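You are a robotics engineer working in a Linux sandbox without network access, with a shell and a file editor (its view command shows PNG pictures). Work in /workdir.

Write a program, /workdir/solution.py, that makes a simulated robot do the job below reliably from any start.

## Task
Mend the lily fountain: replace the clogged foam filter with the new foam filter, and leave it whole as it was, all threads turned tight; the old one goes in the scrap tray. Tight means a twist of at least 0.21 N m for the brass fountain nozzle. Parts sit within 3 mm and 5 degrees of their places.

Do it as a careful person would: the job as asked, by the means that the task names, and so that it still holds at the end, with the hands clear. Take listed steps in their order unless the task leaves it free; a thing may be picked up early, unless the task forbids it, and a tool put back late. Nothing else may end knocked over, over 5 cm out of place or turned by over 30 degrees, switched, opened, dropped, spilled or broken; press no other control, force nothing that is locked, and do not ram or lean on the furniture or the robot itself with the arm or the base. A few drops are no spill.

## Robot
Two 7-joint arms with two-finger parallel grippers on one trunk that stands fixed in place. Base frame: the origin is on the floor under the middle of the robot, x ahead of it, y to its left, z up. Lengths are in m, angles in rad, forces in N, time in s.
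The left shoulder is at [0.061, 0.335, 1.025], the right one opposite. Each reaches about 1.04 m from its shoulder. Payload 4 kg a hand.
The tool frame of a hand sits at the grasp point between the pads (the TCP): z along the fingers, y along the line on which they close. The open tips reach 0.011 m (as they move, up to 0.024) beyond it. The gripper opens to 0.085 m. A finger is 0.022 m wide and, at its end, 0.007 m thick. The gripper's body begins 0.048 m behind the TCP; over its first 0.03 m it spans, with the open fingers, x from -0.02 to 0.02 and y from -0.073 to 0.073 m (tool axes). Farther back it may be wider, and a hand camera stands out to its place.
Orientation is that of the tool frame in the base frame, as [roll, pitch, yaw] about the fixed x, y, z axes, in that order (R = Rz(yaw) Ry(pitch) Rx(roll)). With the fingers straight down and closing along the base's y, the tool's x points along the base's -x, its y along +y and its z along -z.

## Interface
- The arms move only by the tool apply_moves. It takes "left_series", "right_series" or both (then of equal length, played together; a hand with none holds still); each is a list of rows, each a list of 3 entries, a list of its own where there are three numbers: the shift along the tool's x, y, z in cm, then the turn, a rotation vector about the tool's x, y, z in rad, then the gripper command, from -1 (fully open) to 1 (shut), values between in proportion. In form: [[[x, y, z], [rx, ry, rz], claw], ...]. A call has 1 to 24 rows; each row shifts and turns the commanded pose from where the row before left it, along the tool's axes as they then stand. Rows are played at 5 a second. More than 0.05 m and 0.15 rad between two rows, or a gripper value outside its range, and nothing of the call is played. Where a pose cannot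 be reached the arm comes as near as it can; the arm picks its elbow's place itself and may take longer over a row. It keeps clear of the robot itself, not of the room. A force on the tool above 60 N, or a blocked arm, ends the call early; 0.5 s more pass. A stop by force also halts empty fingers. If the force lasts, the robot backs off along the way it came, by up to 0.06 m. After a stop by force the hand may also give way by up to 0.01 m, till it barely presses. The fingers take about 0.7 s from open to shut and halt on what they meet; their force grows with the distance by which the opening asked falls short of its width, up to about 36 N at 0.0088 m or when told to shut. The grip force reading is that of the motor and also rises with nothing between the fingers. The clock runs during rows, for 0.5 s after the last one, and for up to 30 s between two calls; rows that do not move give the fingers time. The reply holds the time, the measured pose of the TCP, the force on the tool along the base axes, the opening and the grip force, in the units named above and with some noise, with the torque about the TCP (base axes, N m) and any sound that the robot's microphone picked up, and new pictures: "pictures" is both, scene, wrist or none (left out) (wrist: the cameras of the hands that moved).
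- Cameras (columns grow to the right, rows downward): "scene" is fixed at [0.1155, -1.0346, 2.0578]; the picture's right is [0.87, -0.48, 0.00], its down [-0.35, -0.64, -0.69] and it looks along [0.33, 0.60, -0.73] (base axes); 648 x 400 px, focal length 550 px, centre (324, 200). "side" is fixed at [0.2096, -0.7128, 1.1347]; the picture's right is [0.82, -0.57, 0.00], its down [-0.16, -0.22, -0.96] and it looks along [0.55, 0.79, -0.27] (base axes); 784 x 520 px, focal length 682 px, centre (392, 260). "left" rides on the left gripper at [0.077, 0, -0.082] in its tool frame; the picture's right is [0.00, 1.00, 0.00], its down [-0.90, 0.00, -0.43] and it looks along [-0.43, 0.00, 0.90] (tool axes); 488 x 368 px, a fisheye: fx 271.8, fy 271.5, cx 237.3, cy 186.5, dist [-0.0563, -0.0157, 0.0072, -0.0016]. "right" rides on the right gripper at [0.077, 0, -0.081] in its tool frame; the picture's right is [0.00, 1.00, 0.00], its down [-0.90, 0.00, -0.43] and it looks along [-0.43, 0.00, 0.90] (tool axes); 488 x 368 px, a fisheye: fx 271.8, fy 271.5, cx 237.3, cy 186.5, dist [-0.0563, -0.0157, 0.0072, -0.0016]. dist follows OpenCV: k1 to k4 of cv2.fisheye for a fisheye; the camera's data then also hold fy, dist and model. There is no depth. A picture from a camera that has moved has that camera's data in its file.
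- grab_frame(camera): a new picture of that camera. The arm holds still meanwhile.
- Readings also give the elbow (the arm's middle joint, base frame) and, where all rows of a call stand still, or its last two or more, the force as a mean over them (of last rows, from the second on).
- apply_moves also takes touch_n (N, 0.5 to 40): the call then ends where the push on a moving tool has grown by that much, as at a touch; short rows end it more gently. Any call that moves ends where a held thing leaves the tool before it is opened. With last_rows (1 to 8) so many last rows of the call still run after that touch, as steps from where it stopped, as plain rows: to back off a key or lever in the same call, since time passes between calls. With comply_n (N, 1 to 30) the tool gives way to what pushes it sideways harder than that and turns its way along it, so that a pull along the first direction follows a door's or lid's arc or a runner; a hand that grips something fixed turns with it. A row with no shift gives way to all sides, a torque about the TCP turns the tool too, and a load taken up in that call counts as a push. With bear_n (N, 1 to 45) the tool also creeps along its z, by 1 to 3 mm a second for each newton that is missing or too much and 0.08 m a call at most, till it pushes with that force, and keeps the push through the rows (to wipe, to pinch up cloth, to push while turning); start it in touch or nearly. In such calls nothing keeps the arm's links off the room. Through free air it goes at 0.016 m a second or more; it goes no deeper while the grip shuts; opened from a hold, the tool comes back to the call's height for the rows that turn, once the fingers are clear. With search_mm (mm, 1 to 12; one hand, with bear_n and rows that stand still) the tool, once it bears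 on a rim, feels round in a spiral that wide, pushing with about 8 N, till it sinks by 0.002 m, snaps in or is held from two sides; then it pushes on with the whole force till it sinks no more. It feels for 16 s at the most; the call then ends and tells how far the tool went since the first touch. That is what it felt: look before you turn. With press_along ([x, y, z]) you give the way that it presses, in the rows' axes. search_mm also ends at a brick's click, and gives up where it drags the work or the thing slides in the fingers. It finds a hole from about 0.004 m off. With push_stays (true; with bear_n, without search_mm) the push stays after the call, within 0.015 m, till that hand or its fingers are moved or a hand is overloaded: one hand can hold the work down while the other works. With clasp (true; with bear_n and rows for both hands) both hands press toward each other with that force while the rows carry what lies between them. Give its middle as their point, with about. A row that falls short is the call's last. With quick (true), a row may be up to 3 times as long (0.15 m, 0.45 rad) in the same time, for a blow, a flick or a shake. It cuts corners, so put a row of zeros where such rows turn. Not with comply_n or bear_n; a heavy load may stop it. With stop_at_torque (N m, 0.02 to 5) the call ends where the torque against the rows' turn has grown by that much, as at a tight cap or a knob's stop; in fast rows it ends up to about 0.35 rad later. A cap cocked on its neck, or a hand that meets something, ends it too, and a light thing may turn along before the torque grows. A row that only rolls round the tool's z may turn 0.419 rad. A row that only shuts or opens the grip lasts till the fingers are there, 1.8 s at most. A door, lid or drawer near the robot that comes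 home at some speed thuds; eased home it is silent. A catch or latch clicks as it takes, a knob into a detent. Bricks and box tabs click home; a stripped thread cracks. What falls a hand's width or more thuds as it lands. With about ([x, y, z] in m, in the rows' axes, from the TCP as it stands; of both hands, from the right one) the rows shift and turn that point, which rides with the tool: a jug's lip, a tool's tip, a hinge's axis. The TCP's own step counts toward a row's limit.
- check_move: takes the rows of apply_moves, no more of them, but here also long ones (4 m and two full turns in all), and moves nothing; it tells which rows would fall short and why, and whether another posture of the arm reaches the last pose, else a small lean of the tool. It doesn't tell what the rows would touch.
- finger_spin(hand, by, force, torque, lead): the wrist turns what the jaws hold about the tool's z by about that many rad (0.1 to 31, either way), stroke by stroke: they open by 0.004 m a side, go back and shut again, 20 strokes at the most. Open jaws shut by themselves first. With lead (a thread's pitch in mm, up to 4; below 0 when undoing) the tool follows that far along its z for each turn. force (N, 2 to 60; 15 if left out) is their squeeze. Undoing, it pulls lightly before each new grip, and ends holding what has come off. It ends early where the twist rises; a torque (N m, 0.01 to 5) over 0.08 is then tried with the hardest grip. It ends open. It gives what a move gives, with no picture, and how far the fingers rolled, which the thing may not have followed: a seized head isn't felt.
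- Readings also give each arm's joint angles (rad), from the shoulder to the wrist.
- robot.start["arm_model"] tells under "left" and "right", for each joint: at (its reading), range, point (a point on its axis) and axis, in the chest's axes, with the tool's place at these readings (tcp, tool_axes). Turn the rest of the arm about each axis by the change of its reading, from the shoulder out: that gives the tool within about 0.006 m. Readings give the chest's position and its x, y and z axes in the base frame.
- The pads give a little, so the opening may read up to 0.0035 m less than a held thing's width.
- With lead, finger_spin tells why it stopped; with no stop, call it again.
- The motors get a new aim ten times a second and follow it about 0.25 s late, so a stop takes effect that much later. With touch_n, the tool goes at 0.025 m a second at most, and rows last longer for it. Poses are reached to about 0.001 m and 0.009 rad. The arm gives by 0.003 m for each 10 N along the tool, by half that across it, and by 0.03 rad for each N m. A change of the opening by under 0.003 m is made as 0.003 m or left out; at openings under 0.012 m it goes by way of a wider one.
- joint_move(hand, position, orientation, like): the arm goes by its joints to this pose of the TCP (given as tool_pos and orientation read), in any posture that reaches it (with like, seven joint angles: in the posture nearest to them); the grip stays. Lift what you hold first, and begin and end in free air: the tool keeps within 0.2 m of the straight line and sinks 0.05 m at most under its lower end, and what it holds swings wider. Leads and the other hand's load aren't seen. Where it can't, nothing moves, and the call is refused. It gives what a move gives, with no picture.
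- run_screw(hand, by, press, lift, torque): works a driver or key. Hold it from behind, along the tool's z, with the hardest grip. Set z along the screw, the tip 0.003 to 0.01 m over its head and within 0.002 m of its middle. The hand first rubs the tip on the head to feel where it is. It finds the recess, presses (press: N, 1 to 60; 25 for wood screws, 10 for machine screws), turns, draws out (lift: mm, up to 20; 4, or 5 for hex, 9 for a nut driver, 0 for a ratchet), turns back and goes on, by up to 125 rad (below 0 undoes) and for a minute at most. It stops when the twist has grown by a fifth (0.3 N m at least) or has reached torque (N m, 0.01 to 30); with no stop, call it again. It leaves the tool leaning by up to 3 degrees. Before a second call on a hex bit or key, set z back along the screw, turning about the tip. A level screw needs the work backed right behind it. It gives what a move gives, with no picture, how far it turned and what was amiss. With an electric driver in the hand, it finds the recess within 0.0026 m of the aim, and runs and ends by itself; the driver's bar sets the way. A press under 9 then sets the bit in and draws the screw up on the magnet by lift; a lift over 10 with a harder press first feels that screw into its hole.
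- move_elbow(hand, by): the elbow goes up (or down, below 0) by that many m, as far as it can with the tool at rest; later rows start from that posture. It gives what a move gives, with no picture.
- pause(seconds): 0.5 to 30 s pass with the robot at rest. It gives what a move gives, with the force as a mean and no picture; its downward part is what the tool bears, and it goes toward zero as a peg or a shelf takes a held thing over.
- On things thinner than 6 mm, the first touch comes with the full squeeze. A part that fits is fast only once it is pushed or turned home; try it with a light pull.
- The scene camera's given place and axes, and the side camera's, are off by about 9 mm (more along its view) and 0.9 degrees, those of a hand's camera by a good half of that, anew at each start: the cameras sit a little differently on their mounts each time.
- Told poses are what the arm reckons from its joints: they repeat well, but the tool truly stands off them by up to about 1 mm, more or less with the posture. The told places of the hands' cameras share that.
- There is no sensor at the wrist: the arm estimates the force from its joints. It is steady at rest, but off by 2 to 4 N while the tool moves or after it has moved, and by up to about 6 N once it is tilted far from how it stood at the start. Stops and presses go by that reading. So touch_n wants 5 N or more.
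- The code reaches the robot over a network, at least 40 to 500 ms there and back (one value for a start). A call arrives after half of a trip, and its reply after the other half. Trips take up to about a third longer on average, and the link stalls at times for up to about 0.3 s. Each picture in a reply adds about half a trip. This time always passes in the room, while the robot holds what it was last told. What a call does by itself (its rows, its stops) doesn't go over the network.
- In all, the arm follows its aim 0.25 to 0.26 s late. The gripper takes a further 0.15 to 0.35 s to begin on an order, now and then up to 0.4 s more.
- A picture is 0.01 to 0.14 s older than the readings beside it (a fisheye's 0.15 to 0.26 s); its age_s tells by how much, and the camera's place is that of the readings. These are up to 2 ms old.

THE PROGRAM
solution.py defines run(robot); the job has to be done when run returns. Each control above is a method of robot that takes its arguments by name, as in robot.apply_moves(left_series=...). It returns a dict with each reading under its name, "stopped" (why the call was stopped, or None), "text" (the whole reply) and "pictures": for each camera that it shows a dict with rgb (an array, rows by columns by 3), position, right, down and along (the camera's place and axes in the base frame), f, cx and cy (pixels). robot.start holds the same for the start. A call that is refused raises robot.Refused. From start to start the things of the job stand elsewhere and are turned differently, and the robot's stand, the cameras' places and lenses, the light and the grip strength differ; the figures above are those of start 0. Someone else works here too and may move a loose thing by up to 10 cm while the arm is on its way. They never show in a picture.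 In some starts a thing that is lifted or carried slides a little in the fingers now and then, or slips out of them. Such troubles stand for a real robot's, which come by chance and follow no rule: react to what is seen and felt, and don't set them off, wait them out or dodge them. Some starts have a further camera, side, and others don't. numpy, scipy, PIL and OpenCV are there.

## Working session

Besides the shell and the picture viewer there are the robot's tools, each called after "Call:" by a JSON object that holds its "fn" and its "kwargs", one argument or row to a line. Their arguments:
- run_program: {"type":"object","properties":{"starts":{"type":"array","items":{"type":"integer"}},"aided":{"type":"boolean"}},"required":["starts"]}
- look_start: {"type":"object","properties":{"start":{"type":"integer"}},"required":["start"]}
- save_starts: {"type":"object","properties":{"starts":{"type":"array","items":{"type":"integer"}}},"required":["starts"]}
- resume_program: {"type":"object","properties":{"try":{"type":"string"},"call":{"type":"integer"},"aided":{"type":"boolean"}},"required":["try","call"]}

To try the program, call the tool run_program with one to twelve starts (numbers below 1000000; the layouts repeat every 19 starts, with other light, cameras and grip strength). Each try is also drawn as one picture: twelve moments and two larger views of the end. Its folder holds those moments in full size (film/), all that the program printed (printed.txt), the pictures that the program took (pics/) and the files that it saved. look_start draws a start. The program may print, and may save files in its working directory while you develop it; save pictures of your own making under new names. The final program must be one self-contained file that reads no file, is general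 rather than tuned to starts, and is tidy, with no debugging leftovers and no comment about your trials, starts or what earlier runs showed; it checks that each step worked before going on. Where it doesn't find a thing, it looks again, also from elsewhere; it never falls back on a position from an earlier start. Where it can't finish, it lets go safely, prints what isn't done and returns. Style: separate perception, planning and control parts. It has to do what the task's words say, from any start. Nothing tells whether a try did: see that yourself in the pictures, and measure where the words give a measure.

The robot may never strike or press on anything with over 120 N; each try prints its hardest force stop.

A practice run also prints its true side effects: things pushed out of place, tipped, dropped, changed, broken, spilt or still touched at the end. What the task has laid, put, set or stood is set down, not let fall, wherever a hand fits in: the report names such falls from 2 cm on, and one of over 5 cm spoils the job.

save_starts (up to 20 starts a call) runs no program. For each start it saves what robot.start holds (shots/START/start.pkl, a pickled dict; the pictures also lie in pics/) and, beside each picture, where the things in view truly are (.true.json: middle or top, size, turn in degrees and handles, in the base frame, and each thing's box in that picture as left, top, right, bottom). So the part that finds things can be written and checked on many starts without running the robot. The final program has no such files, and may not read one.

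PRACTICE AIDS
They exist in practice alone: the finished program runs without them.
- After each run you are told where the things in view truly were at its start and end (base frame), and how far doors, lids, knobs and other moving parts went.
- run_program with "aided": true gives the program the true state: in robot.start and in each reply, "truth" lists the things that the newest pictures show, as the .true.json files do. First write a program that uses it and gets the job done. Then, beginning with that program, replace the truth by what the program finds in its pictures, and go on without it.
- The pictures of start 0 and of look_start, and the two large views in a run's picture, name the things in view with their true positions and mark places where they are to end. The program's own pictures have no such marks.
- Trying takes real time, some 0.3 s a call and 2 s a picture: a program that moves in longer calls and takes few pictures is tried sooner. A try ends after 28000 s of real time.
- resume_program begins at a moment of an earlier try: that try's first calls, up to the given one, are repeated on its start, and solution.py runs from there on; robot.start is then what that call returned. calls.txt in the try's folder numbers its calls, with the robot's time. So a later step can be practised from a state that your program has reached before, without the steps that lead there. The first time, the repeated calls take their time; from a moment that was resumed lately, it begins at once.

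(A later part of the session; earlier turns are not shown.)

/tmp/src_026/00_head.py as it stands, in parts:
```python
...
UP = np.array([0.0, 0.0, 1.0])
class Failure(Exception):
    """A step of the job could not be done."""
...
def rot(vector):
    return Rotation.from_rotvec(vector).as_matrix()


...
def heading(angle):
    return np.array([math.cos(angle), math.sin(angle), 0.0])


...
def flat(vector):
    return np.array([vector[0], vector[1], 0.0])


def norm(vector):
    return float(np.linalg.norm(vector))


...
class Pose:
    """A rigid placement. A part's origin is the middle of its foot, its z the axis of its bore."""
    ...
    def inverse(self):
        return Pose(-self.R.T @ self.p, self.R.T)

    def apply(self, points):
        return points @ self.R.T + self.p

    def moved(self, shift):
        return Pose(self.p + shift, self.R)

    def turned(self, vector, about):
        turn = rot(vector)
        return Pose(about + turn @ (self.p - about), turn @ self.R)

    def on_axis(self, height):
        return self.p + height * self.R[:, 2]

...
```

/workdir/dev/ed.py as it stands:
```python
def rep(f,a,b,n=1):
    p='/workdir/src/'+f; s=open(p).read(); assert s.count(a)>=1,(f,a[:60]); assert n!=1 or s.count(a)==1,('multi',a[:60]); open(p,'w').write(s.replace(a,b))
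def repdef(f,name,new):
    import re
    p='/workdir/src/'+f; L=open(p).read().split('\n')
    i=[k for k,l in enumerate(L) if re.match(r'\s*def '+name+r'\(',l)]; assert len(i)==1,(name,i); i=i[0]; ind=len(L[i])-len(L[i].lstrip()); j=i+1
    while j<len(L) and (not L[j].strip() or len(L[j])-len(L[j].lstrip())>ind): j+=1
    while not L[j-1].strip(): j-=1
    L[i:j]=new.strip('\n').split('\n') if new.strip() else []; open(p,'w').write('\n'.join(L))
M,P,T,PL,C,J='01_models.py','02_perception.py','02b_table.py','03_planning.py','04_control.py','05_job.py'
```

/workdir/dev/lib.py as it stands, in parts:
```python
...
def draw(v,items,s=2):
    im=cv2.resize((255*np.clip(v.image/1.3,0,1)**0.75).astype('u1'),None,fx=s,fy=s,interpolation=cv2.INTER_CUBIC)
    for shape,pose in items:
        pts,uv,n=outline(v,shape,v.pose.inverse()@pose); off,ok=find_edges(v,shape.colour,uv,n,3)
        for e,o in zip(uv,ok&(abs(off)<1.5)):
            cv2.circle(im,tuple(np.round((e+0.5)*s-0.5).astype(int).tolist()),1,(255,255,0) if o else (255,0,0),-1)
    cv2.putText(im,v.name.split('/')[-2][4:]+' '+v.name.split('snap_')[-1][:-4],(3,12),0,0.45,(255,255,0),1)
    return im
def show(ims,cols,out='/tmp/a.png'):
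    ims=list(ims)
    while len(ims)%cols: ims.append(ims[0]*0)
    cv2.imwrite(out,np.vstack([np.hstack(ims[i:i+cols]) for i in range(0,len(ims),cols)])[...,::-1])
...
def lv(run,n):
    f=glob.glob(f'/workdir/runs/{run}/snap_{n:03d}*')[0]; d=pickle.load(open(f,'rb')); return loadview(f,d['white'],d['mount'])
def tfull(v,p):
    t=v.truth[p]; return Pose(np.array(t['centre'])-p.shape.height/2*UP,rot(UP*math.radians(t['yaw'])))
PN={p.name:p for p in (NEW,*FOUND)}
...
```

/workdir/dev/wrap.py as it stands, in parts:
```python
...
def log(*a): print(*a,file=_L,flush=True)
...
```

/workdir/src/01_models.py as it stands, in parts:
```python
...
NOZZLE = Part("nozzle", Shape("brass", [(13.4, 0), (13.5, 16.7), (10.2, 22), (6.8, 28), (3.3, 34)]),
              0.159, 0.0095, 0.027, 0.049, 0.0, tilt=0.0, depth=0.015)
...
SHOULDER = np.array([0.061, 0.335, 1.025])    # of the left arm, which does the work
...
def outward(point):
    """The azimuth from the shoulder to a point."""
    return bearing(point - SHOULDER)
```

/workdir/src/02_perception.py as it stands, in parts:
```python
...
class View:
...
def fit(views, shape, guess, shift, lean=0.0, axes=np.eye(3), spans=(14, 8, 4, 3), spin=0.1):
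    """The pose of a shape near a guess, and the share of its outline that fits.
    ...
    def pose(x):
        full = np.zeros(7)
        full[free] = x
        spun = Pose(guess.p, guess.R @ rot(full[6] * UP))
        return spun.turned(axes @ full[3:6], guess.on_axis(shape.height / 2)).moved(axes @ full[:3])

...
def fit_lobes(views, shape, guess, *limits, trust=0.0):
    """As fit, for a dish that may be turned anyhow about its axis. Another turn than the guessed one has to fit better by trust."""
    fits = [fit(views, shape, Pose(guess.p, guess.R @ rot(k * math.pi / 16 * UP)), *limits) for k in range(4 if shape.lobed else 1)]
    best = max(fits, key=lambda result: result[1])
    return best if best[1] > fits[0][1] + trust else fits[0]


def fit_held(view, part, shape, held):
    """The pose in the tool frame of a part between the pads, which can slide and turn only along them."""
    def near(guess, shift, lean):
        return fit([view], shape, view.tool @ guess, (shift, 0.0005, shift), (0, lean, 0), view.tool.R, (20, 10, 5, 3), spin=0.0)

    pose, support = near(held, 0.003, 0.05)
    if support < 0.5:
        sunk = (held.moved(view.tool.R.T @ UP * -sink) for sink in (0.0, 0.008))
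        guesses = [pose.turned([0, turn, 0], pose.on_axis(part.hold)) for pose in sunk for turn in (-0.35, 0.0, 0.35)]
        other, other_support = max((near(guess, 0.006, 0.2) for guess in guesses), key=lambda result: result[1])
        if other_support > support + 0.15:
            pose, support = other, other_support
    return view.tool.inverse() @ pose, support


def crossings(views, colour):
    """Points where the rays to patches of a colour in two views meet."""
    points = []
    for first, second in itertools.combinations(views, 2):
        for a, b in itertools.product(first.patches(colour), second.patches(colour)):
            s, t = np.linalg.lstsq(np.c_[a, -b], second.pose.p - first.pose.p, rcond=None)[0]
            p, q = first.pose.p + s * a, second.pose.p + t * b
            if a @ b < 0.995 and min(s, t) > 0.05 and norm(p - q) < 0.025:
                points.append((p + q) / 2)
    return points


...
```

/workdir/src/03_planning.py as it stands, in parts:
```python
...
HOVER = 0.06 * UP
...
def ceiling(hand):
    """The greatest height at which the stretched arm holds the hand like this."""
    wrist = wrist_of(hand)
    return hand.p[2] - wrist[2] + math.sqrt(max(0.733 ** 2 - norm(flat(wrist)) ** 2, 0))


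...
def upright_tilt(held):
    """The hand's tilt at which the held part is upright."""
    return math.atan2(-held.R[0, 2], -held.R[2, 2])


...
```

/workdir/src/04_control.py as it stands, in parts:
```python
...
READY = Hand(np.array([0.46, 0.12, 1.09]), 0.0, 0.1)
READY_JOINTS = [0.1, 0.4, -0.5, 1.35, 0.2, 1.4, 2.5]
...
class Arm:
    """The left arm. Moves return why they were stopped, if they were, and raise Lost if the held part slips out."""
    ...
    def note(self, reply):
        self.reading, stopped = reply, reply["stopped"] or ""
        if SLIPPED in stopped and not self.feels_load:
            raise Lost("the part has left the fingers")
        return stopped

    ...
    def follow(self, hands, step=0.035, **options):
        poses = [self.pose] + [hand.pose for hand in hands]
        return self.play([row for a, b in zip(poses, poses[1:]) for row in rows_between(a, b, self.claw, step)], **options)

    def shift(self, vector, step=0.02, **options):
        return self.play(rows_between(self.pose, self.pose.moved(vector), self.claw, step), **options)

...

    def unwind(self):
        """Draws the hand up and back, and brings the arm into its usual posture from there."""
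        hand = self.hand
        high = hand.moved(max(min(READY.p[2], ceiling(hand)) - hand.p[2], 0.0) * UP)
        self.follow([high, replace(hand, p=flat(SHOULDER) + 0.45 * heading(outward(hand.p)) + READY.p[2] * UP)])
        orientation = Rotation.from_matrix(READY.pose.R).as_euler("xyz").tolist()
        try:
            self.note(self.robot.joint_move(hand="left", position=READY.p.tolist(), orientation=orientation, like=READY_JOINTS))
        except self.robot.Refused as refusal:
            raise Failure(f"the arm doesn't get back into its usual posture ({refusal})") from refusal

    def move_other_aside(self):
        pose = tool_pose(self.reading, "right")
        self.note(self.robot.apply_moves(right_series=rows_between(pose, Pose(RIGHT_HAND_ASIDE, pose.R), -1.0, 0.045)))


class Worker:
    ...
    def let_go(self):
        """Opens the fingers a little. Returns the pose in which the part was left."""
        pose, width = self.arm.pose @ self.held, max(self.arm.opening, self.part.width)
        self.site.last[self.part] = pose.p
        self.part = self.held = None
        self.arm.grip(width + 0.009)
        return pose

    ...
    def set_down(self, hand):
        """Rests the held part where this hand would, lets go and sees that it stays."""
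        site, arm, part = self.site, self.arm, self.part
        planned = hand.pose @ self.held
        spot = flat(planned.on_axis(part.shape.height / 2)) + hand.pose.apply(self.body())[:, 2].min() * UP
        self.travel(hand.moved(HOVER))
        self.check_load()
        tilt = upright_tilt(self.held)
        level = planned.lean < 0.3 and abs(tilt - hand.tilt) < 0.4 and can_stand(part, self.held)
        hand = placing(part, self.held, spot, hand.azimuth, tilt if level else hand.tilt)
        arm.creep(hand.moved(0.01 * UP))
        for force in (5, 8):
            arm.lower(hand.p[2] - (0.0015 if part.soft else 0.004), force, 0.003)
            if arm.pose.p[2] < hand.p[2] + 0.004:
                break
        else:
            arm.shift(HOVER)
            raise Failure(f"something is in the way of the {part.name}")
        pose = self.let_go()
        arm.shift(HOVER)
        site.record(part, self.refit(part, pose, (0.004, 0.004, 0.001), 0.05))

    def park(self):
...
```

```bash
cd /workdir; cat > /tmp/e.py <<'E'
exec(open('dev/ed.py').read())
repdef(C,'unwind','''    def unwind(self):
        """Draws the hand up and back, and brings the arm into its usual posture from there.

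        The higher the elbow and the nearer the hand, the less the hand swings out on that way.
        """
        hand = self.hand
        self.follow([hand.moved(max(min(READY.p[2], ceiling(hand)) - hand.p[2], 0.0) * UP)])
        orientation = Rotation.from_matrix(READY.pose.R).as_euler("xyz").tolist()
        for reach, turn in ((0.45, 0.0), (0.38, 0.0), (0.33, 0.0), (0.40, 0.4)):
            self.follow([replace(hand, p=flat(SHOULDER) + reach * heading(outward(hand.p) + turn) + READY.p[2] * UP)])
            with suppress(self.robot.Refused):
                self.note(self.robot.move_elbow(hand="left", by=0.1))
            with suppress(self.robot.Refused):
                self.note(self.robot.joint_move(hand="left", position=READY.p.tolist(), orientation=orientation, like=READY_JOINTS))
                return
        raise Failure("the arm doesn't get back into its usual posture")''')
E
python3 /tmp/e.py; head -22 src/00_head.py; cat mk.sh
cat > dev/posture.py <<'E'


def run(robot):
    arm = Arm(robot); arm.move_other_aside(); out = [np.round(arm.joints, 1).tolist()]
    class R:
        Refused = robot.Refused
        def __getattr__(self, n):
            def f(**k):
                try: r = getattr(robot, n)(**k)
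                except robot.Refused as e:
                    out.append(n + ' REFUSED ' + str(e)[:40]); raise
                if n != 'apply_moves': out.append((n[:5], np.round(r['left_joint angles'][:3], 1).tolist(), r['stopped']))
                return r
            return f
    arm.robot = R()
    try: arm.unwind()
    except Failure as e: out.append(str(e))
    print(out, round(arm.reading['time_s']))
E
```

```text
"""Mend the lily fountain: change its foam filter and put it together again.

The file has four parts: what is known of the things (models), perception, planning and control.
Lengths are in m and angles in rad, in the robot's base frame unless said otherwise.
"""
import copy
import itertools
import math
from dataclasses import dataclass, field, replace
from functools import cached_property, lru_cache

import cv2
import numpy as np
from scipy import ndimage
from scipy.spatial.transform import Rotation
from scipy.stats import siegelslopes

UP = np.array([0.0, 0.0, 1.0])


class Failure(Exception):
    """A step of the job could not be done."""
#!/bin/bash
# mk.sh [extra dev files...]: builds solution.py from src (plus dev-only additions)
cd /workdir; cat src/0*.py "$@" > solution.py; python3 -c "import ast;ast.parse(open('solution.py').read())" && wc -l solution.py; python3 -m pyflakes solution.py 2>/dev/null | head
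```

```bash
cd /workdir; sed -i 's/^from dataclasses import/from contextlib import suppress\nfrom dataclasses import/' src/00_head.py; ./mk.sh dev/posture.py
```

```text
1878 solution.py
```

Call:
{"fn": "run_program", "kwargs": {
  "starts": [355,205,222,227,1020,1037,1044,1055],
  "aided": true
}}

```text
start 355: the program ran to its end; ended at 16 s after 5 calls; force stops 0; side effects: none; picture: runs/032_start355/film.png
truly, at the start (base frame, m): fountain basin middle [0.599, 0.169, 0.826], turned -83.0 degrees; new foam filter middle [0.557, 0.448, 0.752], turned -46.0 degrees; pump cover middle [0.599, 0.169, 0.785], turned -83.0 degrees; large lily dish middle [0.599, 0.169, 0.836], turned -83.0 degrees; small lily dish middle [0.599, 0.169, 0.879], turned -83.0 degrees; brass fountain nozzle middle [0.599, 0.169, 0.916], turned -83.0 degrees; scrap top [0.61, -0.077, 0.744], turned -74.0 degrees
truly, at the end (base frame, m): fountain basin middle [0.599, 0.169, 0.826], turned -83.0 degrees; new foam filter middle [0.557, 0.448, 0.752], turned -46.0 degrees; pump cover middle [0.599, 0.169, 0.785], turned -83.0 degrees; large lily dish middle [0.599, 0.169, 0.836], turned -83.0 degrees; small lily dish middle [0.599, 0.169, 0.879], turned -83.0 degrees; brass fountain nozzle middle [0.599, 0.169, 0.916], turned -83.0 degrees; scrap top [0.61, -0.077, 0.744], turned -74.0 degrees; scrap tray middle [0.61, -0.077, 0.751], turned -74.0 degrees
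[[2.2, -0.7, 1.4, 1.6, 0.7, 1.7, 2.3], ('move_', [2.7, -0.4, 2.4], None), ('joint', [0.1, 0.3, -0.5], None)] 16

start 205: the program ran to its end; ended at 17 s after 5 calls; force stops 0; side effects: none; picture: runs/032_start205/film.png
truly, at the start (base frame, m): fountain basin middle [0.571, 0.136, 0.826], turned -116.0 degrees; new foam filter middle [0.659, 0.346, 0.752], turned -113.0 degrees; pump cover middle [0.571, 0.136, 0.785], turned -116.0 degrees; large lily dish middle [0.571, 0.136, 0.836], turned -116.0 degrees; small lily dish middle [0.571, 0.136, 0.879], turned -116.0 degrees; brass fountain nozzle middle [0.571, 0.136, 0.916], turned -116.0 degrees; scrap top [0.491, -0.091, 0.744], turned -93.0 degrees; scrap tray middle [0.491, -0.091, 0.751], turned -93.0 degrees
truly, at the end (base frame, m): fountain basin middle [0.571, 0.136, 0.826], turned -116.0 degrees; new foam filter middle [0.659, 0.346, 0.752], turned -113.0 degrees; pump cover middle [0.571, 0.136, 0.785], turned -116.0 degrees; large lily dish middle [0.571, 0.136, 0.836], turned -116.0 degrees; small lily dish middle [0.571, 0.136, 0.879], turned -116.0 degrees; brass fountain nozzle middle [0.571, 0.136, 0.916], turned -116.0 degrees; scrap top [0.491, -0.091, 0.744], turned -93.0 degrees; scrap tray middle [0.491, -0.091, 0.751], turned -93.0 degrees
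[[2.4, -0.8, 1.4, 1.5, 0.8, 1.8, 2.2], ('move_', [2.7, -0.4, 2.4], None), ('joint', [0.2, 0.3, -0.5], None)] 17

start 222: the program ran to its end; ended at 18 s after 5 calls; force stops 0; side effects: none; picture: runs/032_start222/film.png
truly, at the start (base frame, m): fountain basin middle [0.599, 0.169, 0.826], turned -83.0 degrees; new foam filter middle [0.557, 0.448, 0.752], turned -46.0 degrees; pump cover middle [0.599, 0.169, 0.785], turned -83.0 degrees; large lily dish middle [0.599, 0.169, 0.836], turned -83.0 degrees; small lily dish middle [0.599, 0.169, 0.879], turned -83.0 degrees; brass fountain nozzle middle [0.599, 0.169, 0.916], turned -83.0 degrees; scrap top [0.61, -0.077, 0.744], turned -74.0 degrees
truly, at the end (base frame, m): fountain basin middle [0.599, 0.169, 0.826], turned -83.0 degrees; new foam filter middle [0.557, 0.448, 0.752], turned -46.0 degrees; pump cover middle [0.599, 0.169, 0.785], turned -83.0 degrees; large lily dish middle [0.599, 0.169, 0.836], turned -83.0 degrees; small lily dish middle [0.599, 0.169, 0.879], turned -83.0 degrees; brass fountain nozzle middle [0.599, 0.169, 0.916], turned -83.0 degrees; scrap top [0.61, -0.077, 0.744], turned -74.0 degrees; scrap tray middle [0.61, -0.077, 0.751], turned -74.0 degrees
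[[2.3, -0.8, 1.4, 1.6, 0.8, 1.7, 2.3], ('move_', [3.0, -0.3, 2.9], None), ('joint', [0.2, 0.3, -0.5], None)] 18

start 227: the program ran to its end; ended at 16 s after 5 calls; force stops 0; side effects: none; picture: runs/032_start227/film.png
truly, at the start (base frame, m): fountain basin middle [0.56, 0.197, 0.826], turned -52.0 degrees; new foam filter middle [0.609, 0.439, 0.752], turned -14.0 degrees; pump cover middle [0.56, 0.197, 0.785], turned -52.0 degrees; large lily dish middle [0.56, 0.197, 0.836], turned -52.0 degrees; small lily dish middle [0.56, 0.197, 0.879], turned -52.0 degrees; brass fountain nozzle middle [0.56, 0.197, 0.916], turned -52.0 degrees; scrap top [0.455, -0.061, 0.744], turned -63.0 degrees; scrap tray middle [0.455, -0.061, 0.751], turned -63.0 degrees
truly, at the end (base frame, m): fountain basin middle [0.56, 0.197, 0.826], turned -52.0 degrees; new foam filter middle [0.609, 0.439, 0.752], turned -14.0 degrees; pump cover middle [0.56, 0.197, 0.785], turned -52.0 degrees; large lily dish middle [0.56, 0.197, 0.836], turned -52.0 degrees; small lily dish middle [0.56, 0.197, 0.879], turned -52.0 degrees; brass fountain nozzle middle [0.56, 0.197, 0.916], turned -52.0 degrees; scrap top [0.455, -0.061, 0.744], turned -63.0 degrees; scrap tray middle [0.455, -0.061, 0.751], turned -63.0 degrees
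[[2.3, -0.8, 1.4, 1.6, 0.8, 1.7, 2.3], ('move_', [2.8, -0.4, 2.5], None), ('joint', [0.1, 0.3, -0.5], None)] 16

start 1020: the program ran to its end; ended at 16 s after 5 calls; force stops 0; side effects: none; picture: runs/032_start1020/film.png
truly, at the start (base frame, m): fountain basin middle [0.599, 0.169, 0.826], turned -83.0 degrees; new foam filter middle [0.557, 0.448, 0.752], turned -46.0 degrees; pump cover middle [0.599, 0.169, 0.785], turned -83.0 degrees; large lily dish middle [0.599, 0.169, 0.836], turned -83.0 degrees; small lily dish middle [0.599, 0.169, 0.879], turned -83.0 degrees; brass fountain nozzle middle [0.599, 0.169, 0.916], turned -83.0 degrees; scrap top [0.61, -0.077, 0.744], turned -74.0 degrees; scrap tray middle [0.61, -0.077, 0.751], turned -74.0 degrees
truly, at the end (base frame, m): fountain basin middle [0.599, 0.169, 0.826], turned -83.0 degrees; new foam filter middle [0.557, 0.448, 0.752], turned -46.0 degrees; pump cover middle [0.599, 0.169, 0.785], turned -83.0 degrees; large lily dish middle [0.599, 0.169, 0.836], turned -83.0 degrees; small lily dish middle [0.599, 0.169, 0.879], turned -83.0 degrees; brass fountain nozzle middle [0.599, 0.169, 0.916], turned -83.0 degrees; scrap top [0.61, -0.077, 0.744], turned -74.0 degrees; scrap tray middle [0.61, -0.077, 0.751], turned -74.0 degrees
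[[2.1, -0.8, 1.4, 1.6, 0.8, 1.6, 2.5], ('move_', [2.4, -0.4, 2.2], None), ('joint', [0.1, 0.3, -0.5], None)] 16

start 1037: the program ran to its end; ended at 18 s after 5 calls; force stops 0; side effects: none; picture: runs/032_start1037/film.png
truly, at the start (base frame, m): fountain basin middle [0.582, 0.135, 0.826], turned -38.0 degrees; new foam filter middle [0.618, 0.365, 0.752], turned 109.0 degrees; pump cover middle [0.582, 0.135, 0.785], turned -38.0 degrees; large lily dish middle [0.582, 0.135, 0.836], turned -38.0 degrees; small lily dish middle [0.582, 0.135, 0.879], turned -38.0 degrees; brass fountain nozzle middle [0.582, 0.135, 0.916], turned -38.0 degrees; scrap top [0.652, -0.116, 0.744], turned -104.0 degrees; scrap tray middle [0.652, -0.116, 0.751], turned -104.0 degrees
truly, at the end (base frame, m): fountain basin middle [0.582, 0.135, 0.826], turned -38.0 degrees; new foam filter middle [0.618, 0.365, 0.752], turned 109.0 degrees; pump cover middle [0.582, 0.135, 0.785], turned -38.0 degrees; large lily dish middle [0.582, 0.135, 0.836], turned -38.0 degrees; small lily dish middle [0.582, 0.135, 0.879], turned -38.0 degrees; brass fountain nozzle middle [0.582, 0.135, 0.916], turned -38.0 degrees; scrap top [0.652, -0.116, 0.744], turned -104.0 degrees
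[[2.4, -0.8, 1.4, 1.6, 0.8, 1.7, 2.2], ('move_', [2.9, -0.4, 2.6], None), ('joint', [0.2, 0.3, -0.5], None)] 18

start 1044: the program ran to its end; ended at 16 s after 5 calls; force stops 0; side effects: none; picture: runs/032_start1044/film.png
truly, at the start (base frame, m): fountain basin middle [0.56, 0.198, 0.826], turned -52.0 degrees; new foam filter middle [0.608, 0.439, 0.752], turned -14.0 degrees; pump cover middle [0.56, 0.198, 0.785], turned -52.0 degrees; large lily dish middle [0.56, 0.198, 0.836], turned -52.0 degrees; small lily dish middle [0.56, 0.198, 0.879], turned -52.0 degrees; brass fountain nozzle middle [0.56, 0.198, 0.916], turned -52.0 degrees; scrap top [0.455, -0.061, 0.744], turned -63.0 degrees; scrap tray middle [0.455, -0.061, 0.751], turned -63.0 degrees
truly, at the end (base frame, m): fountain basin middle [0.56, 0.198, 0.826], turned -52.0 degrees; new foam filter middle [0.608, 0.439, 0.752], turned -14.0 degrees; pump cover middle [0.56, 0.198, 0.785], turned -52.0 degrees; large lily dish middle [0.56, 0.198, 0.836], turned -52.0 degrees; small lily dish middle [0.56, 0.198, 0.879], turned -52.0 degrees; brass fountain nozzle middle [0.56, 0.198, 0.916], turned -52.0 degrees; scrap top [0.455, -0.061, 0.744], turned -63.0 degrees; scrap tray middle [0.455, -0.061, 0.751], turned -63.0 degrees
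[[2.2, -0.8, 1.4, 1.7, 0.8, 1.6, 2.3], ('move_', [2.6, -0.4, 2.4], None), ('joint', [0.1, 0.3, -0.5], None)] 16

start 1055: the program ran to its end; ended at 19 s after 5 calls; force stops 0; side effects: none; picture: runs/032_start1055/film.png
truly, at the start (base frame, m): fountain basin middle [0.655, 0.17, 0.826], turned -102.0 degrees; new foam filter middle [0.664, 0.345, 0.752], turned 112.0 degrees; pump cover middle [0.655, 0.17, 0.785], turned -102.0 degrees; large lily dish middle [0.655, 0.17, 0.836], turned -102.0 degrees; small lily dish middle [0.655, 0.17, 0.879], turned -102.0 degrees; brass fountain nozzle middle [0.655, 0.17, 0.916], turned -102.0 degrees; scrap top [0.545, -0.106, 0.744], turned -103.0 degrees; scrap tray middle [0.545, -0.106, 0.751], turned -103.0 degrees
truly, at the end (base frame, m): fountain basin middle [0.655, 0.17, 0.826], turned -102.0 degrees; new foam filter middle [0.664, 0.345, 0.752], turned 112.0 degrees; pump cover middle [0.655, 0.17, 0.785], turned -102.0 degrees; large lily dish middle [0.655, 0.17, 0.836], turned -102.0 degrees; small lily dish middle [0.655, 0.17, 0.879], turned -102.0 degrees; brass fountain nozzle middle [0.655, 0.17, 0.916], turned -102.0 degrees; scrap top [0.545, -0.106, 0.744], turned -103.0 degrees; scrap tray middle [0.545, -0.106, 0.751], turned -103.0 degrees
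[[2.4, -0.8, 1.4, 1.5, 0.8, 1.7, 2.3], ('move_', [2.9, -0.4, 2.6], None), ('joint', [0.1, 0.3, -0.5], None)] 19
```

```bash
cd /workdir; L=runs/031_start350/log.txt; grep -n '!step' $L | cut -c1-140; n=$(grep -n '!step' $L | head -1 | cut -d: -f1); sed -n "$((n-26)),$((n+60))p" $L | grep -v snap | sed 's/ q \[.*//; s/  */ /g; s/loose.*//' | cut -c1-150
```

```text
84:  !step Failure('something is in the way of the nozzle')
102:  !step Failure('something is in the way of the nozzle')
119:  !step Failure('something is in the way of the nozzle')
129:  !step Lost('the part has left the fingers')
226:  !step Lost('the part has left the fingers')
#60 95s wind>roll 10 [0.5358, 0.114, 0.9268] F [-0.6, -1.1, 3.1] w 0.0373 0.0
#61 95s creep>follow 1 12 [0.5342, 0.1136, 0.9263] F [-0.9, -0.8, 2.6] w 0.0373 0.1
#62 96s creep>follow 1 12 [0.5342, 0.1135, 0.9263] F [-0.8, -0.8, 2.5] w 0.0373 0.1
#63 97s creep>follow 1 12 [0.5347, 0.1131, 0.927] F [-0.8, -0.7, 2.3] w 0.0373 0.0
#64 98s creep>follow 1 12 [0.5348, 0.113, 0.9261] F [-0.8, -0.6, 2.6] w 0.0373 0.2
#65 99s creep>follow 1 12 [0.5346, 0.1139, 0.927] F [-0.8, -1.0, 2.4] w 0.0373 0.2
#66 100s close_on>grip 1 [0.535, 0.1136, 0.9273] F [0.8, -2.4, 2.6] w 0.0276 35.0
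#67 103s wind>roll 10 [0.5349, 0.1133, 0.928] F [1.2, -1.8, 0.8] w 0.0276 34.8
#68 105s lift>shift 4 7 [0.5349, 0.1133, 0.9281] F [0.2, -1.7, 1.0] w 0.0276 34.9
#69 106s unscrew>shift 1 [0.5349, 0.1133, 0.9281] F [0.7, -3.8, 1.2] w 0.0276 35.0
#70 107s let_go>grip 1 [0.5347, 0.1147, 0.928] F [0.2, -1.9, 1.6] w 0.0368 0.1
#71 110s wind>roll 10 [0.5352, 0.1144, 0.9281] F [-0.5, 0.0, 1.6] w 0.0368 0.1
#72 111s creep>follow 1 12 [0.5352, 0.1138, 0.9275] F [0.5, -0.1, 1.4] w 0.0368 0.1
#73 112s close_on>grip 1 [0.5343, 0.1131, 0.9274] F [2.3, -2.0, 1.8] w 0.0276 35.1
#74 116s wind>roll 10 [0.5346, 0.1136, 0.929] F [0.1, 1.9, 1.7] w 0.0276 35.1
#75 117s lift>shift 4 7 [0.5347, 0.1134, 0.9345] F [0.2, -0.6, 1.1] w 0.0276 34.6
#76 119s lift>shift 3 12 [0.5348, 0.1133, 0.9423] F [0.3, -1.6, 2.4] w 0.0269 34.3
 =step STEP call 76 hold nozzle stack ['clogg', 'pump ', 'large', 'small'] 
#77 124s travel>follow 15 [0.6198, 0.241, 0.8268] F [-0.3, -2.2, 0.4] w 0.0269 34.8
 fit in near: sup 0.55 d [ 1.1 6.1 -5.1]
 =check_load nozzle held [ 5.7 0. 29.5] tilt 0.00 
#80 128s creep>follow 4 12 [0.6184, 0.2339, 0.7799] F [-0.7, -2.0, 2.0] w 0.0269 34.9
#81 129s lower>shift 5 5 [0.6185, 0.2334, 0.7787] F [-1.4, -1.4, 2.9] w 0.0269 35.0
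#82 130s lower>shift 5 8 [0.6185, 0.2332, 0.7785] F [-1.5, -0.9, 2.3] w 0.0269 34.9
#83 132s set_down>shift 4 [0.6186, 0.234, 0.8388] F [-1.3, -0.4, 1.1] w 0.0269 34.8
 !step Failure('something is in the way of the nozzle')
#84 137s travel>follow 24 [0.5565, 0.3013, 0.9678] F [-0.5, -0.1, 1.8] w 0.0269 35.2
#85 142s travel>follow 20 [0.5016, 0.3598, 1.0796] F [0.3, -1.3, 0.7] w 0.0269 34.7
#88 147s travel>follow 14 [0.4894, 0.1197, 1.0903] F [-0.5, 0.5, 0.9] w 0.0255 34.8
#91 153s travel>follow 14 [0.4506, -0.1199, 1.0804] F [0.0, -0.1, 1.0] w 0.0255 34.2
 fit in take_stock: sup 0.94 d [-0.1 1. 0. ]
 =step STEP call 93 hold nozzle stack ['clogg', 'pump ', 'large', 'small'] 
#94 159s travel>follow 15 [0.4264, -0.0008, 0.8291] F [0.9, -1.7, 1.1] w 0.0255 35.1
 fit in near: sup 0.79 d [ 1.8 0.2 -5.8]
 =check_load nozzle held [ 3.9 0.3 35.3] tilt -0.10 
#97 163s creep>follow 3 12 [0.4285, -0.0008, 0.7842] F [0.1, -0.7, 1.4] w 0.0255 35.7
#98 164s lower>shift 5 5 [0.4279, -0.0008, 0.7824] F [-0.9, -0.4, 2.3] w 0.0255 34.5
#99 165s lower>shift 4 8 [0.4278, -0.0008, 0.7824] F [-1.6, 0.0, 2.4] w 0.0255 34.9
#100 166s set_down>shift 4 [0.4276, -0.0006, 0.8426] F [-1.7, -1.8, 0.9] w 0.0255 34.4
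 !step Failure('something is in the way of the nozzle')
#101 172s travel>follow 23 [0.4991, 0.3583, 1.0802] F [0.2, 0.1, 0.7] w 0.0255 34.5
#104 178s travel>follow 13 [0.4903, 0.1204, 1.0898] F [-0.4, -1.2, 0.6] w 0.0255 34.5
#107 182s travel>follow 14 [0.4506, -0.12, 1.0787] F [-0.5, -0.2, 1.6] w 0.0255 34.2
 fit in take_stock: sup 0.94 d [0.2 0.9 0. ]
 =step STEP call 109 hold nozzle stack ['clogg', 'pump ', 'large', 'small'] 
#110 189s travel>follow 15 [0.4277, -0.0015, 0.8345] F [-0.4, -1.6, 0.8] w 0.0255 34.6
 fit in near: sup 0.76 d [ 0.6 -0.2 -1. ]
 =check_load nozzle held [ 3.2 0.1 36.2] tilt -0.11 
#113 193s creep>follow 4 12 [0.4267, 0.0001, 0.7858] F [-1.4, 0.0, 1.2] w 0.0255 35.1
#114 194s lower>shift 5 5 [0.427, 0.0001, 0.7827] F [-1.5, 0.5, 2.4] w 0.0255 35.3
#115 195s lower>shift 4 8 [0.4269, 0.0003, 0.7827] F [-1.5, 0.8, 2.6] w 0.0255 34.7
#116 197s set_down>shift 4 [0.4268, 0.0002, 0.8426] F [-1.2, -1.2, 0.0] w 0.0255 34.8
 !step Failure('something is in the way of the nozzle')
#117 203s travel>follow 23 [0.5009, 0.3594, 1.0804] F [0.2, -0.6, 0.6] w 0.0255 34.9
#120 207s travel>follow 13 [0.4901, 0.1189, 1.0892] F [0.2, -0.6, 1.2] w 0.0255 35.0
#123 213s travel>follow 14 [0.4491, -0.1188, 1.0804] F [0.0, 0.8, 2.6] w 0.0255 35.1
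 fit in take_stock: sup 0.96 d [0.1 0.9 0. ]
 =step STEP call 125 hold nozzle stack ['clogg', 'pump ', 'large', 'small'] 
#126 217s travel>follow 15 [0.4417, -0.081, 1.0028] F [-0.4, -1.5, 2.8] w 0.0 28.2
 !step Lost('the part has left the fingers')
#127 218s book_loss>grip 1 [0.4418, -0.0812, 1.0026] F [-0.2, -1.5, 2.8] w 0.0488 0.0
#128 223s travel>follow 17 [0.4999, 0.3597, 1.0804] F [-0.5, -1.0, 0.9] w 0.0488 0.0
#131 228s travel>follow 10 [0.4918, 0.1208, 1.0895] F [-2.0, -0.4, 1.4] w 0.0488 0.0
#134 232s travel>follow 10 [0.4498, -0.1206, 1.0802] F [-1.0, -1.3, 2.6] w 0.0488 0.1
 find_part in search: [([639.0, -53.0, 749.0], 1.02, 0.86), ([549.0, 92.0, 894.0], 1.12, 0.23)]
#137 238s travel>follow 13 [0.663, 0.0299, 0.8542] F [-1.3, -0.9, 2.5] w 0.0488 0.0
#140 242s travel>follow 7 [0.6203, -0.1227, 0.8564] F [-0.2, -1.5, 1.2] w 0.0488 0.0
#143 245s travel>follow 5 [0.6746, -0.0508, 0.8935] F [-0.3, -0.1, 2.8] w 0.0488 0.0
#146 251s travel>follow 24 [0.6193, -0.0305, 0.8708] F [-0.8, -0.4, 2.2] w 0.0488 0.0
```

```bash
cd /workdir; export OMP_NUM_THREADS=1; L=runs/031_start350/log.txt; sed -n '60,120p' $L | grep "snap.*check_load" | tr '\n' ' '; sed -n '205,228p' $L | grep -v snap | sed 's/ q \[.*//; s/  */ /g; s/loose.*//' | cut -c1-130; cat > /tmp/t2.py <<'E'
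exec(open('dev/lib.py').read())
run='031_start350'
ims=[]
fs=sorted(glob.glob(f'runs/{run}/snap_*check_load*'))[:3]
for f,(x,z,t) in zip(fs,((5.7,29.5,0),(3.9,35.3,-0.1),(3.2,36.2,-0.11))):
    v=lv(run,int(f.split('snap_')[1][:3]))
    R=np.diag([-1.,1,-1])@rot([0,0,0]); 
    H=lambda x,z,t:v.tool@Pose(np.array([x,0,z])/1000,rot([0,t,0])@R)
    a=draw(v,[(NOZZLE.shape,H(x,z,t))],4)
    p,s=fit([v],NOZZLE.shape,H(0,z+8,t),(0.003,0.0005,0.003),(0,0.05,0),v.tool.R,(10,5,3),spin=0.0)
    print((v.tool.inverse()@p).p*1000,round(s,2),round(upright_tilt(v.tool.inverse()@p),2))
    b=draw(v,[(NOZZLE.shape,p)],4)
    ims+=[a[560:1000,720:1180],b[560:1000,720:1180]]
show(ims[::2]+ims[1::2],3)
E
python3 /tmp/t2.py
```

```text
   snap 12 check_load    snap 16 check_load    snap 20 check_load #194 329s travel>follow 9 [0.4674, 0.4809, 0.8287] F [-1.9, -0.3, -0.4] w 0.0488 0.1
 =record nozzle [474.3 500.1 756. ] 
 =still_there nozzle True 
#197 332s creep>follow 2 12 [0.4657, 0.4821, 0.7994] F [-1.3, -0.3, 0.4] w 0.0488 0.2
#198 334s lower>shift 8 7 [0.4661, 0.4825, 0.7684] F [-1.4, -0.5, 1.1] w 0.0488 0.0
 =record nozzle [474.5 500.5 756.8] 
 =still_there nozzle True 
#201 337s close_on>grip 1 [0.4657, 0.4827, 0.7687] F [-0.6, -0.6, 1.0] w 0.0276 34.6
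#202 338s pick_up>shift 2 [0.466, 0.4822, 0.783] F [-1.5, -0.9, -0.1] w 0.0276 34.9
 fit in near: sup 0.47 d [ 1.3 3.4 -0.2]
 fit in near: sup 0.46 d [ 3.7 9. -3.5]
 fit in near: sup 0.54 d [ 0.8 2.3 -0.3]
 fit in near: sup 0.44 d [-0.1 -0.1 0.9]
 fit in near: sup 0.68 d [ 5.1 12.1 4.8]
 fit in near: sup 0.58 d [1. 2.7 7.7]
 fit in near: sup 0.11 d [0.9 1.9 5.2]
 =check_load nozzle held [-18.1 0.3 29. ] tilt -1.27 
#205 343s travel>follow 5 [0.4562, 0.4532, 0.837] F [-1.9, -0.7, 1.1] w 0.0 28.4
 !step Lost('the part has left the fingers')
#206 344s book_loss>grip 1 [0.4565, 0.4536, 0.8373] F [-2.1, -0.4, 1.2] w 0.0488 0.0
#207 348s travel>follow 15 [0.4997, 0.3591, 1.0793] F [-0.8, -0.8, 1.1] w 0.0488 0.1
[-7.2 -0.1 36.4] 0.48 -0.01
[-2.2  0.  42.5] 0.58 -0.15
[ 1.6  0.2 39.9] 0.69 -0.06
```

View /tmp/a.png

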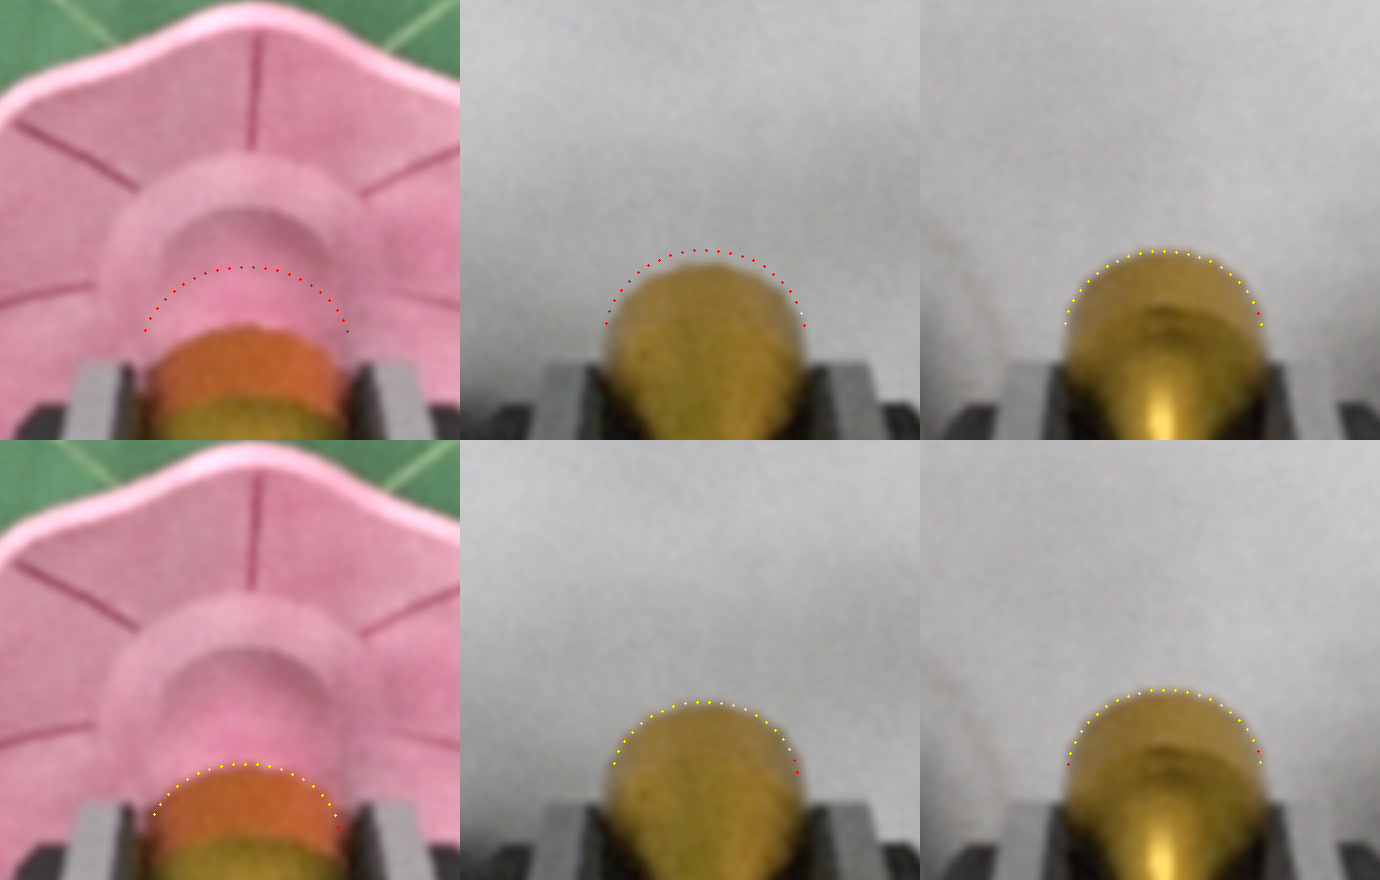

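```bash
cd /workdir; export OMP_NUM_THREADS=1; cp src/02_perception.py /tmp/02_old.py; cat > /tmp/e.py <<'E'
exec(open('dev/ed.py').read())
repdef(P,'fit_held','''def fit_held(view, part, shape, held):
    """The pose in the tool frame of a part between the pads, which can slide and turn only along them.

    One view hardly tells a shift from sliding down, so a part that has moved is taken to have sunk if that fits.
    """
    closing, start = view.tool.R[:, 1], view.tool @ held
    axes = np.c_[np.cross(closing, UP), closing, UP]

    def near(guess, shift, sink, lean):
        return fit([view], shape, guess, (shift, 0.0005, sink), (0, lean, 0), axes, (20, 10, 5, 3), spin=0.0)

    pose, support = near(start, 0.003, 0.003, 0.05)
    if not part.soft and norm(pose.p - start.p) > 0.002:
        other, other_support = near(start, 0.001, 0.012, 0.05)
        if other_support > support - 0.05:
            pose, support = other, other_support
    if support < 0.5:
        sunk = (start.moved(-sink * UP) for sink in (0.0, 0.008))
        guesses = [pose.turned(turn * closing, pose.on_axis(part.hold)) for pose in sunk for turn in (-0.35, 0.0, 0.35)]
        other, other_support = max((near(guess, 0.006, 0.006, 0.2) for guess in guesses), key=lambda result: result[1])
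        if other_support > support + 0.15:
            pose, support = other, other_support
    return view.tool.inverse() @ pose, support''')
rep(C,'''            if arm.pose.p[2] < hand.p[2] + 0.004:
                break
        else:
            arm.shift(HOVER)
            raise Failure(f"something is in the way of the {part.name}")
        pose = self.let_go()
        arm.shift(HOVER)
''','''            if arm.pose.p[2] < hand.p[2] + 0.004:
                break
        early = max(arm.pose.p[2] - hand.p[2], 0.0)    # by as much as the part has slid down unseen
        if early > 0.012:
            arm.shift(HOVER)
            raise Failure(f"something is in the way of the {part.name}")
        pose = self.let_go().moved(-early * UP)
        arm.shift(HOVER)
''')
E
python3 /tmp/e.py
cat > /tmp/t10.py <<'E'
# in-hand fits on aided runs, old and new, against the truth; the guess is the truth at the look before
exec(open('dev/lib.py').read())
import re
src=open('/tmp/02_old.py').read(); a=src.index('def fit_held'); exec(src[a:src.index('def crossings')].replace('def fit_held','def old_held'))
n=0;tried=0
for r in sorted(glob.glob('runs/0[12][0-9]_*'))+['runs/031_start350']:
    try: L=open(r+'/log.txt').read()
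    except: continue
    prev=None
    for m in re.finditer(r'(close_on>grip)|snap (\d+) check_load\n(?:.*fit in.*\n)*\s*=check_load (\w+ ?\w*?) held',L):
        if m[1]: prev=None; continue
        part=PN[m[3]]
        if part.soft: continue
        try: v=lv(r[5:],int(m[2]))
        except Exception: continue
        if part not in v.truth: continue
        t=v.tool.inverse().apply(np.array(v.truth[part]['centre']))
        if prev is not None and norm(t-prev[0])>0.002:
            o,so=old_held(v,part,part.shape,prev[1]); w,sw=fit_held(v,part,part.shape,prev[1])
            e=lambda p:(v.tool.R@(p.on_axis(part.shape.height/2)-t))*1000
            print(r[5:],part.name[:6],'moved',v.tool.R@(t-prev[0])*1000,'old',e(o),round(so,2),'new',e(w),round(sw,2))
        g=prev[1] if prev else v.tool.inverse()@fit_lobes([v],part.shape,tfull(v,part),0.0005,0.02)[0]
        h=fit_held(v,part,part.shape,g)[0]; n+=1; tried+=norm(h.p-g.p)>0.002
        prev=(t,h)
print(n,tried)
E
time python3 /tmp/t10.py | tail -32
```

```text
014_start7 large  moved [-1.2 -0.7 -3.3] old [ 1.5 -0.1  0. ] 0.79 new [ 1.5 -0.1  0. ] 0.79
020_start7 large  moved [-0.7 -0.3 -3. ] old [ 0.9 -0.1 -0.3] 0.7 new [ 0.9 -0.1 -0.3] 0.7
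022_start21 large  moved [  0.4  -0.5 -22.9] old [ 0.7  0.1 -2.4] 0.29 new [ 0.4 -0.  -2.1] 0.38
738 60
real	0m48.312s
user	0m42.138s
sys	0m1.083s
```

```bash
cd /workdir; cat > /tmp/e.py <<'E'
exec(open('dev/ed.py').read())
rep(P,"if other_support > support - 0.05:","if other_support > support - 0.05 and other.p[2] < start.p[2]:")
E
python3 /tmp/e.py; cat runs/0{19,25,26,30,31}_*/log.txt | grep "=check_load nozzle held" | sed 's/.*\[//; s/\].*tilt//' | awk '{x=sprintf("%.0f",$1); z=sprintf("%.0f",$3); if ($4>-0.3 && $4<0.3) c[x" "z]++} END{for(k in c) print k": "c[k]}' | sort -n | tr '\n' ';'
```

```text
-4 30: 1;-4 32: 1;-2 29: 1;-0 23: 1;-0 24: 7;-0 25: 2;-0 26: 1;0 23: 5;0 24: 41;0 25: 20;0 26: 3;1 22: 2;1 23: 22;1 24: 70;1 25: 16;1 26: 2;1 27: 1;2 23: 2;2 24: 8;2 25: 1;3 36: 1;4 35: 1;6 30: 1;
```

```bash
cd /workdir; sed -i 's/if not part.soft and norm(pose.p - start.p) > 0.002:/if not part.soft and norm(pose.p - start.p) > 0.003:/' src/02_perception.py; ./mk.sh dev/wrap.py
```

```text
1984 solution.py
```

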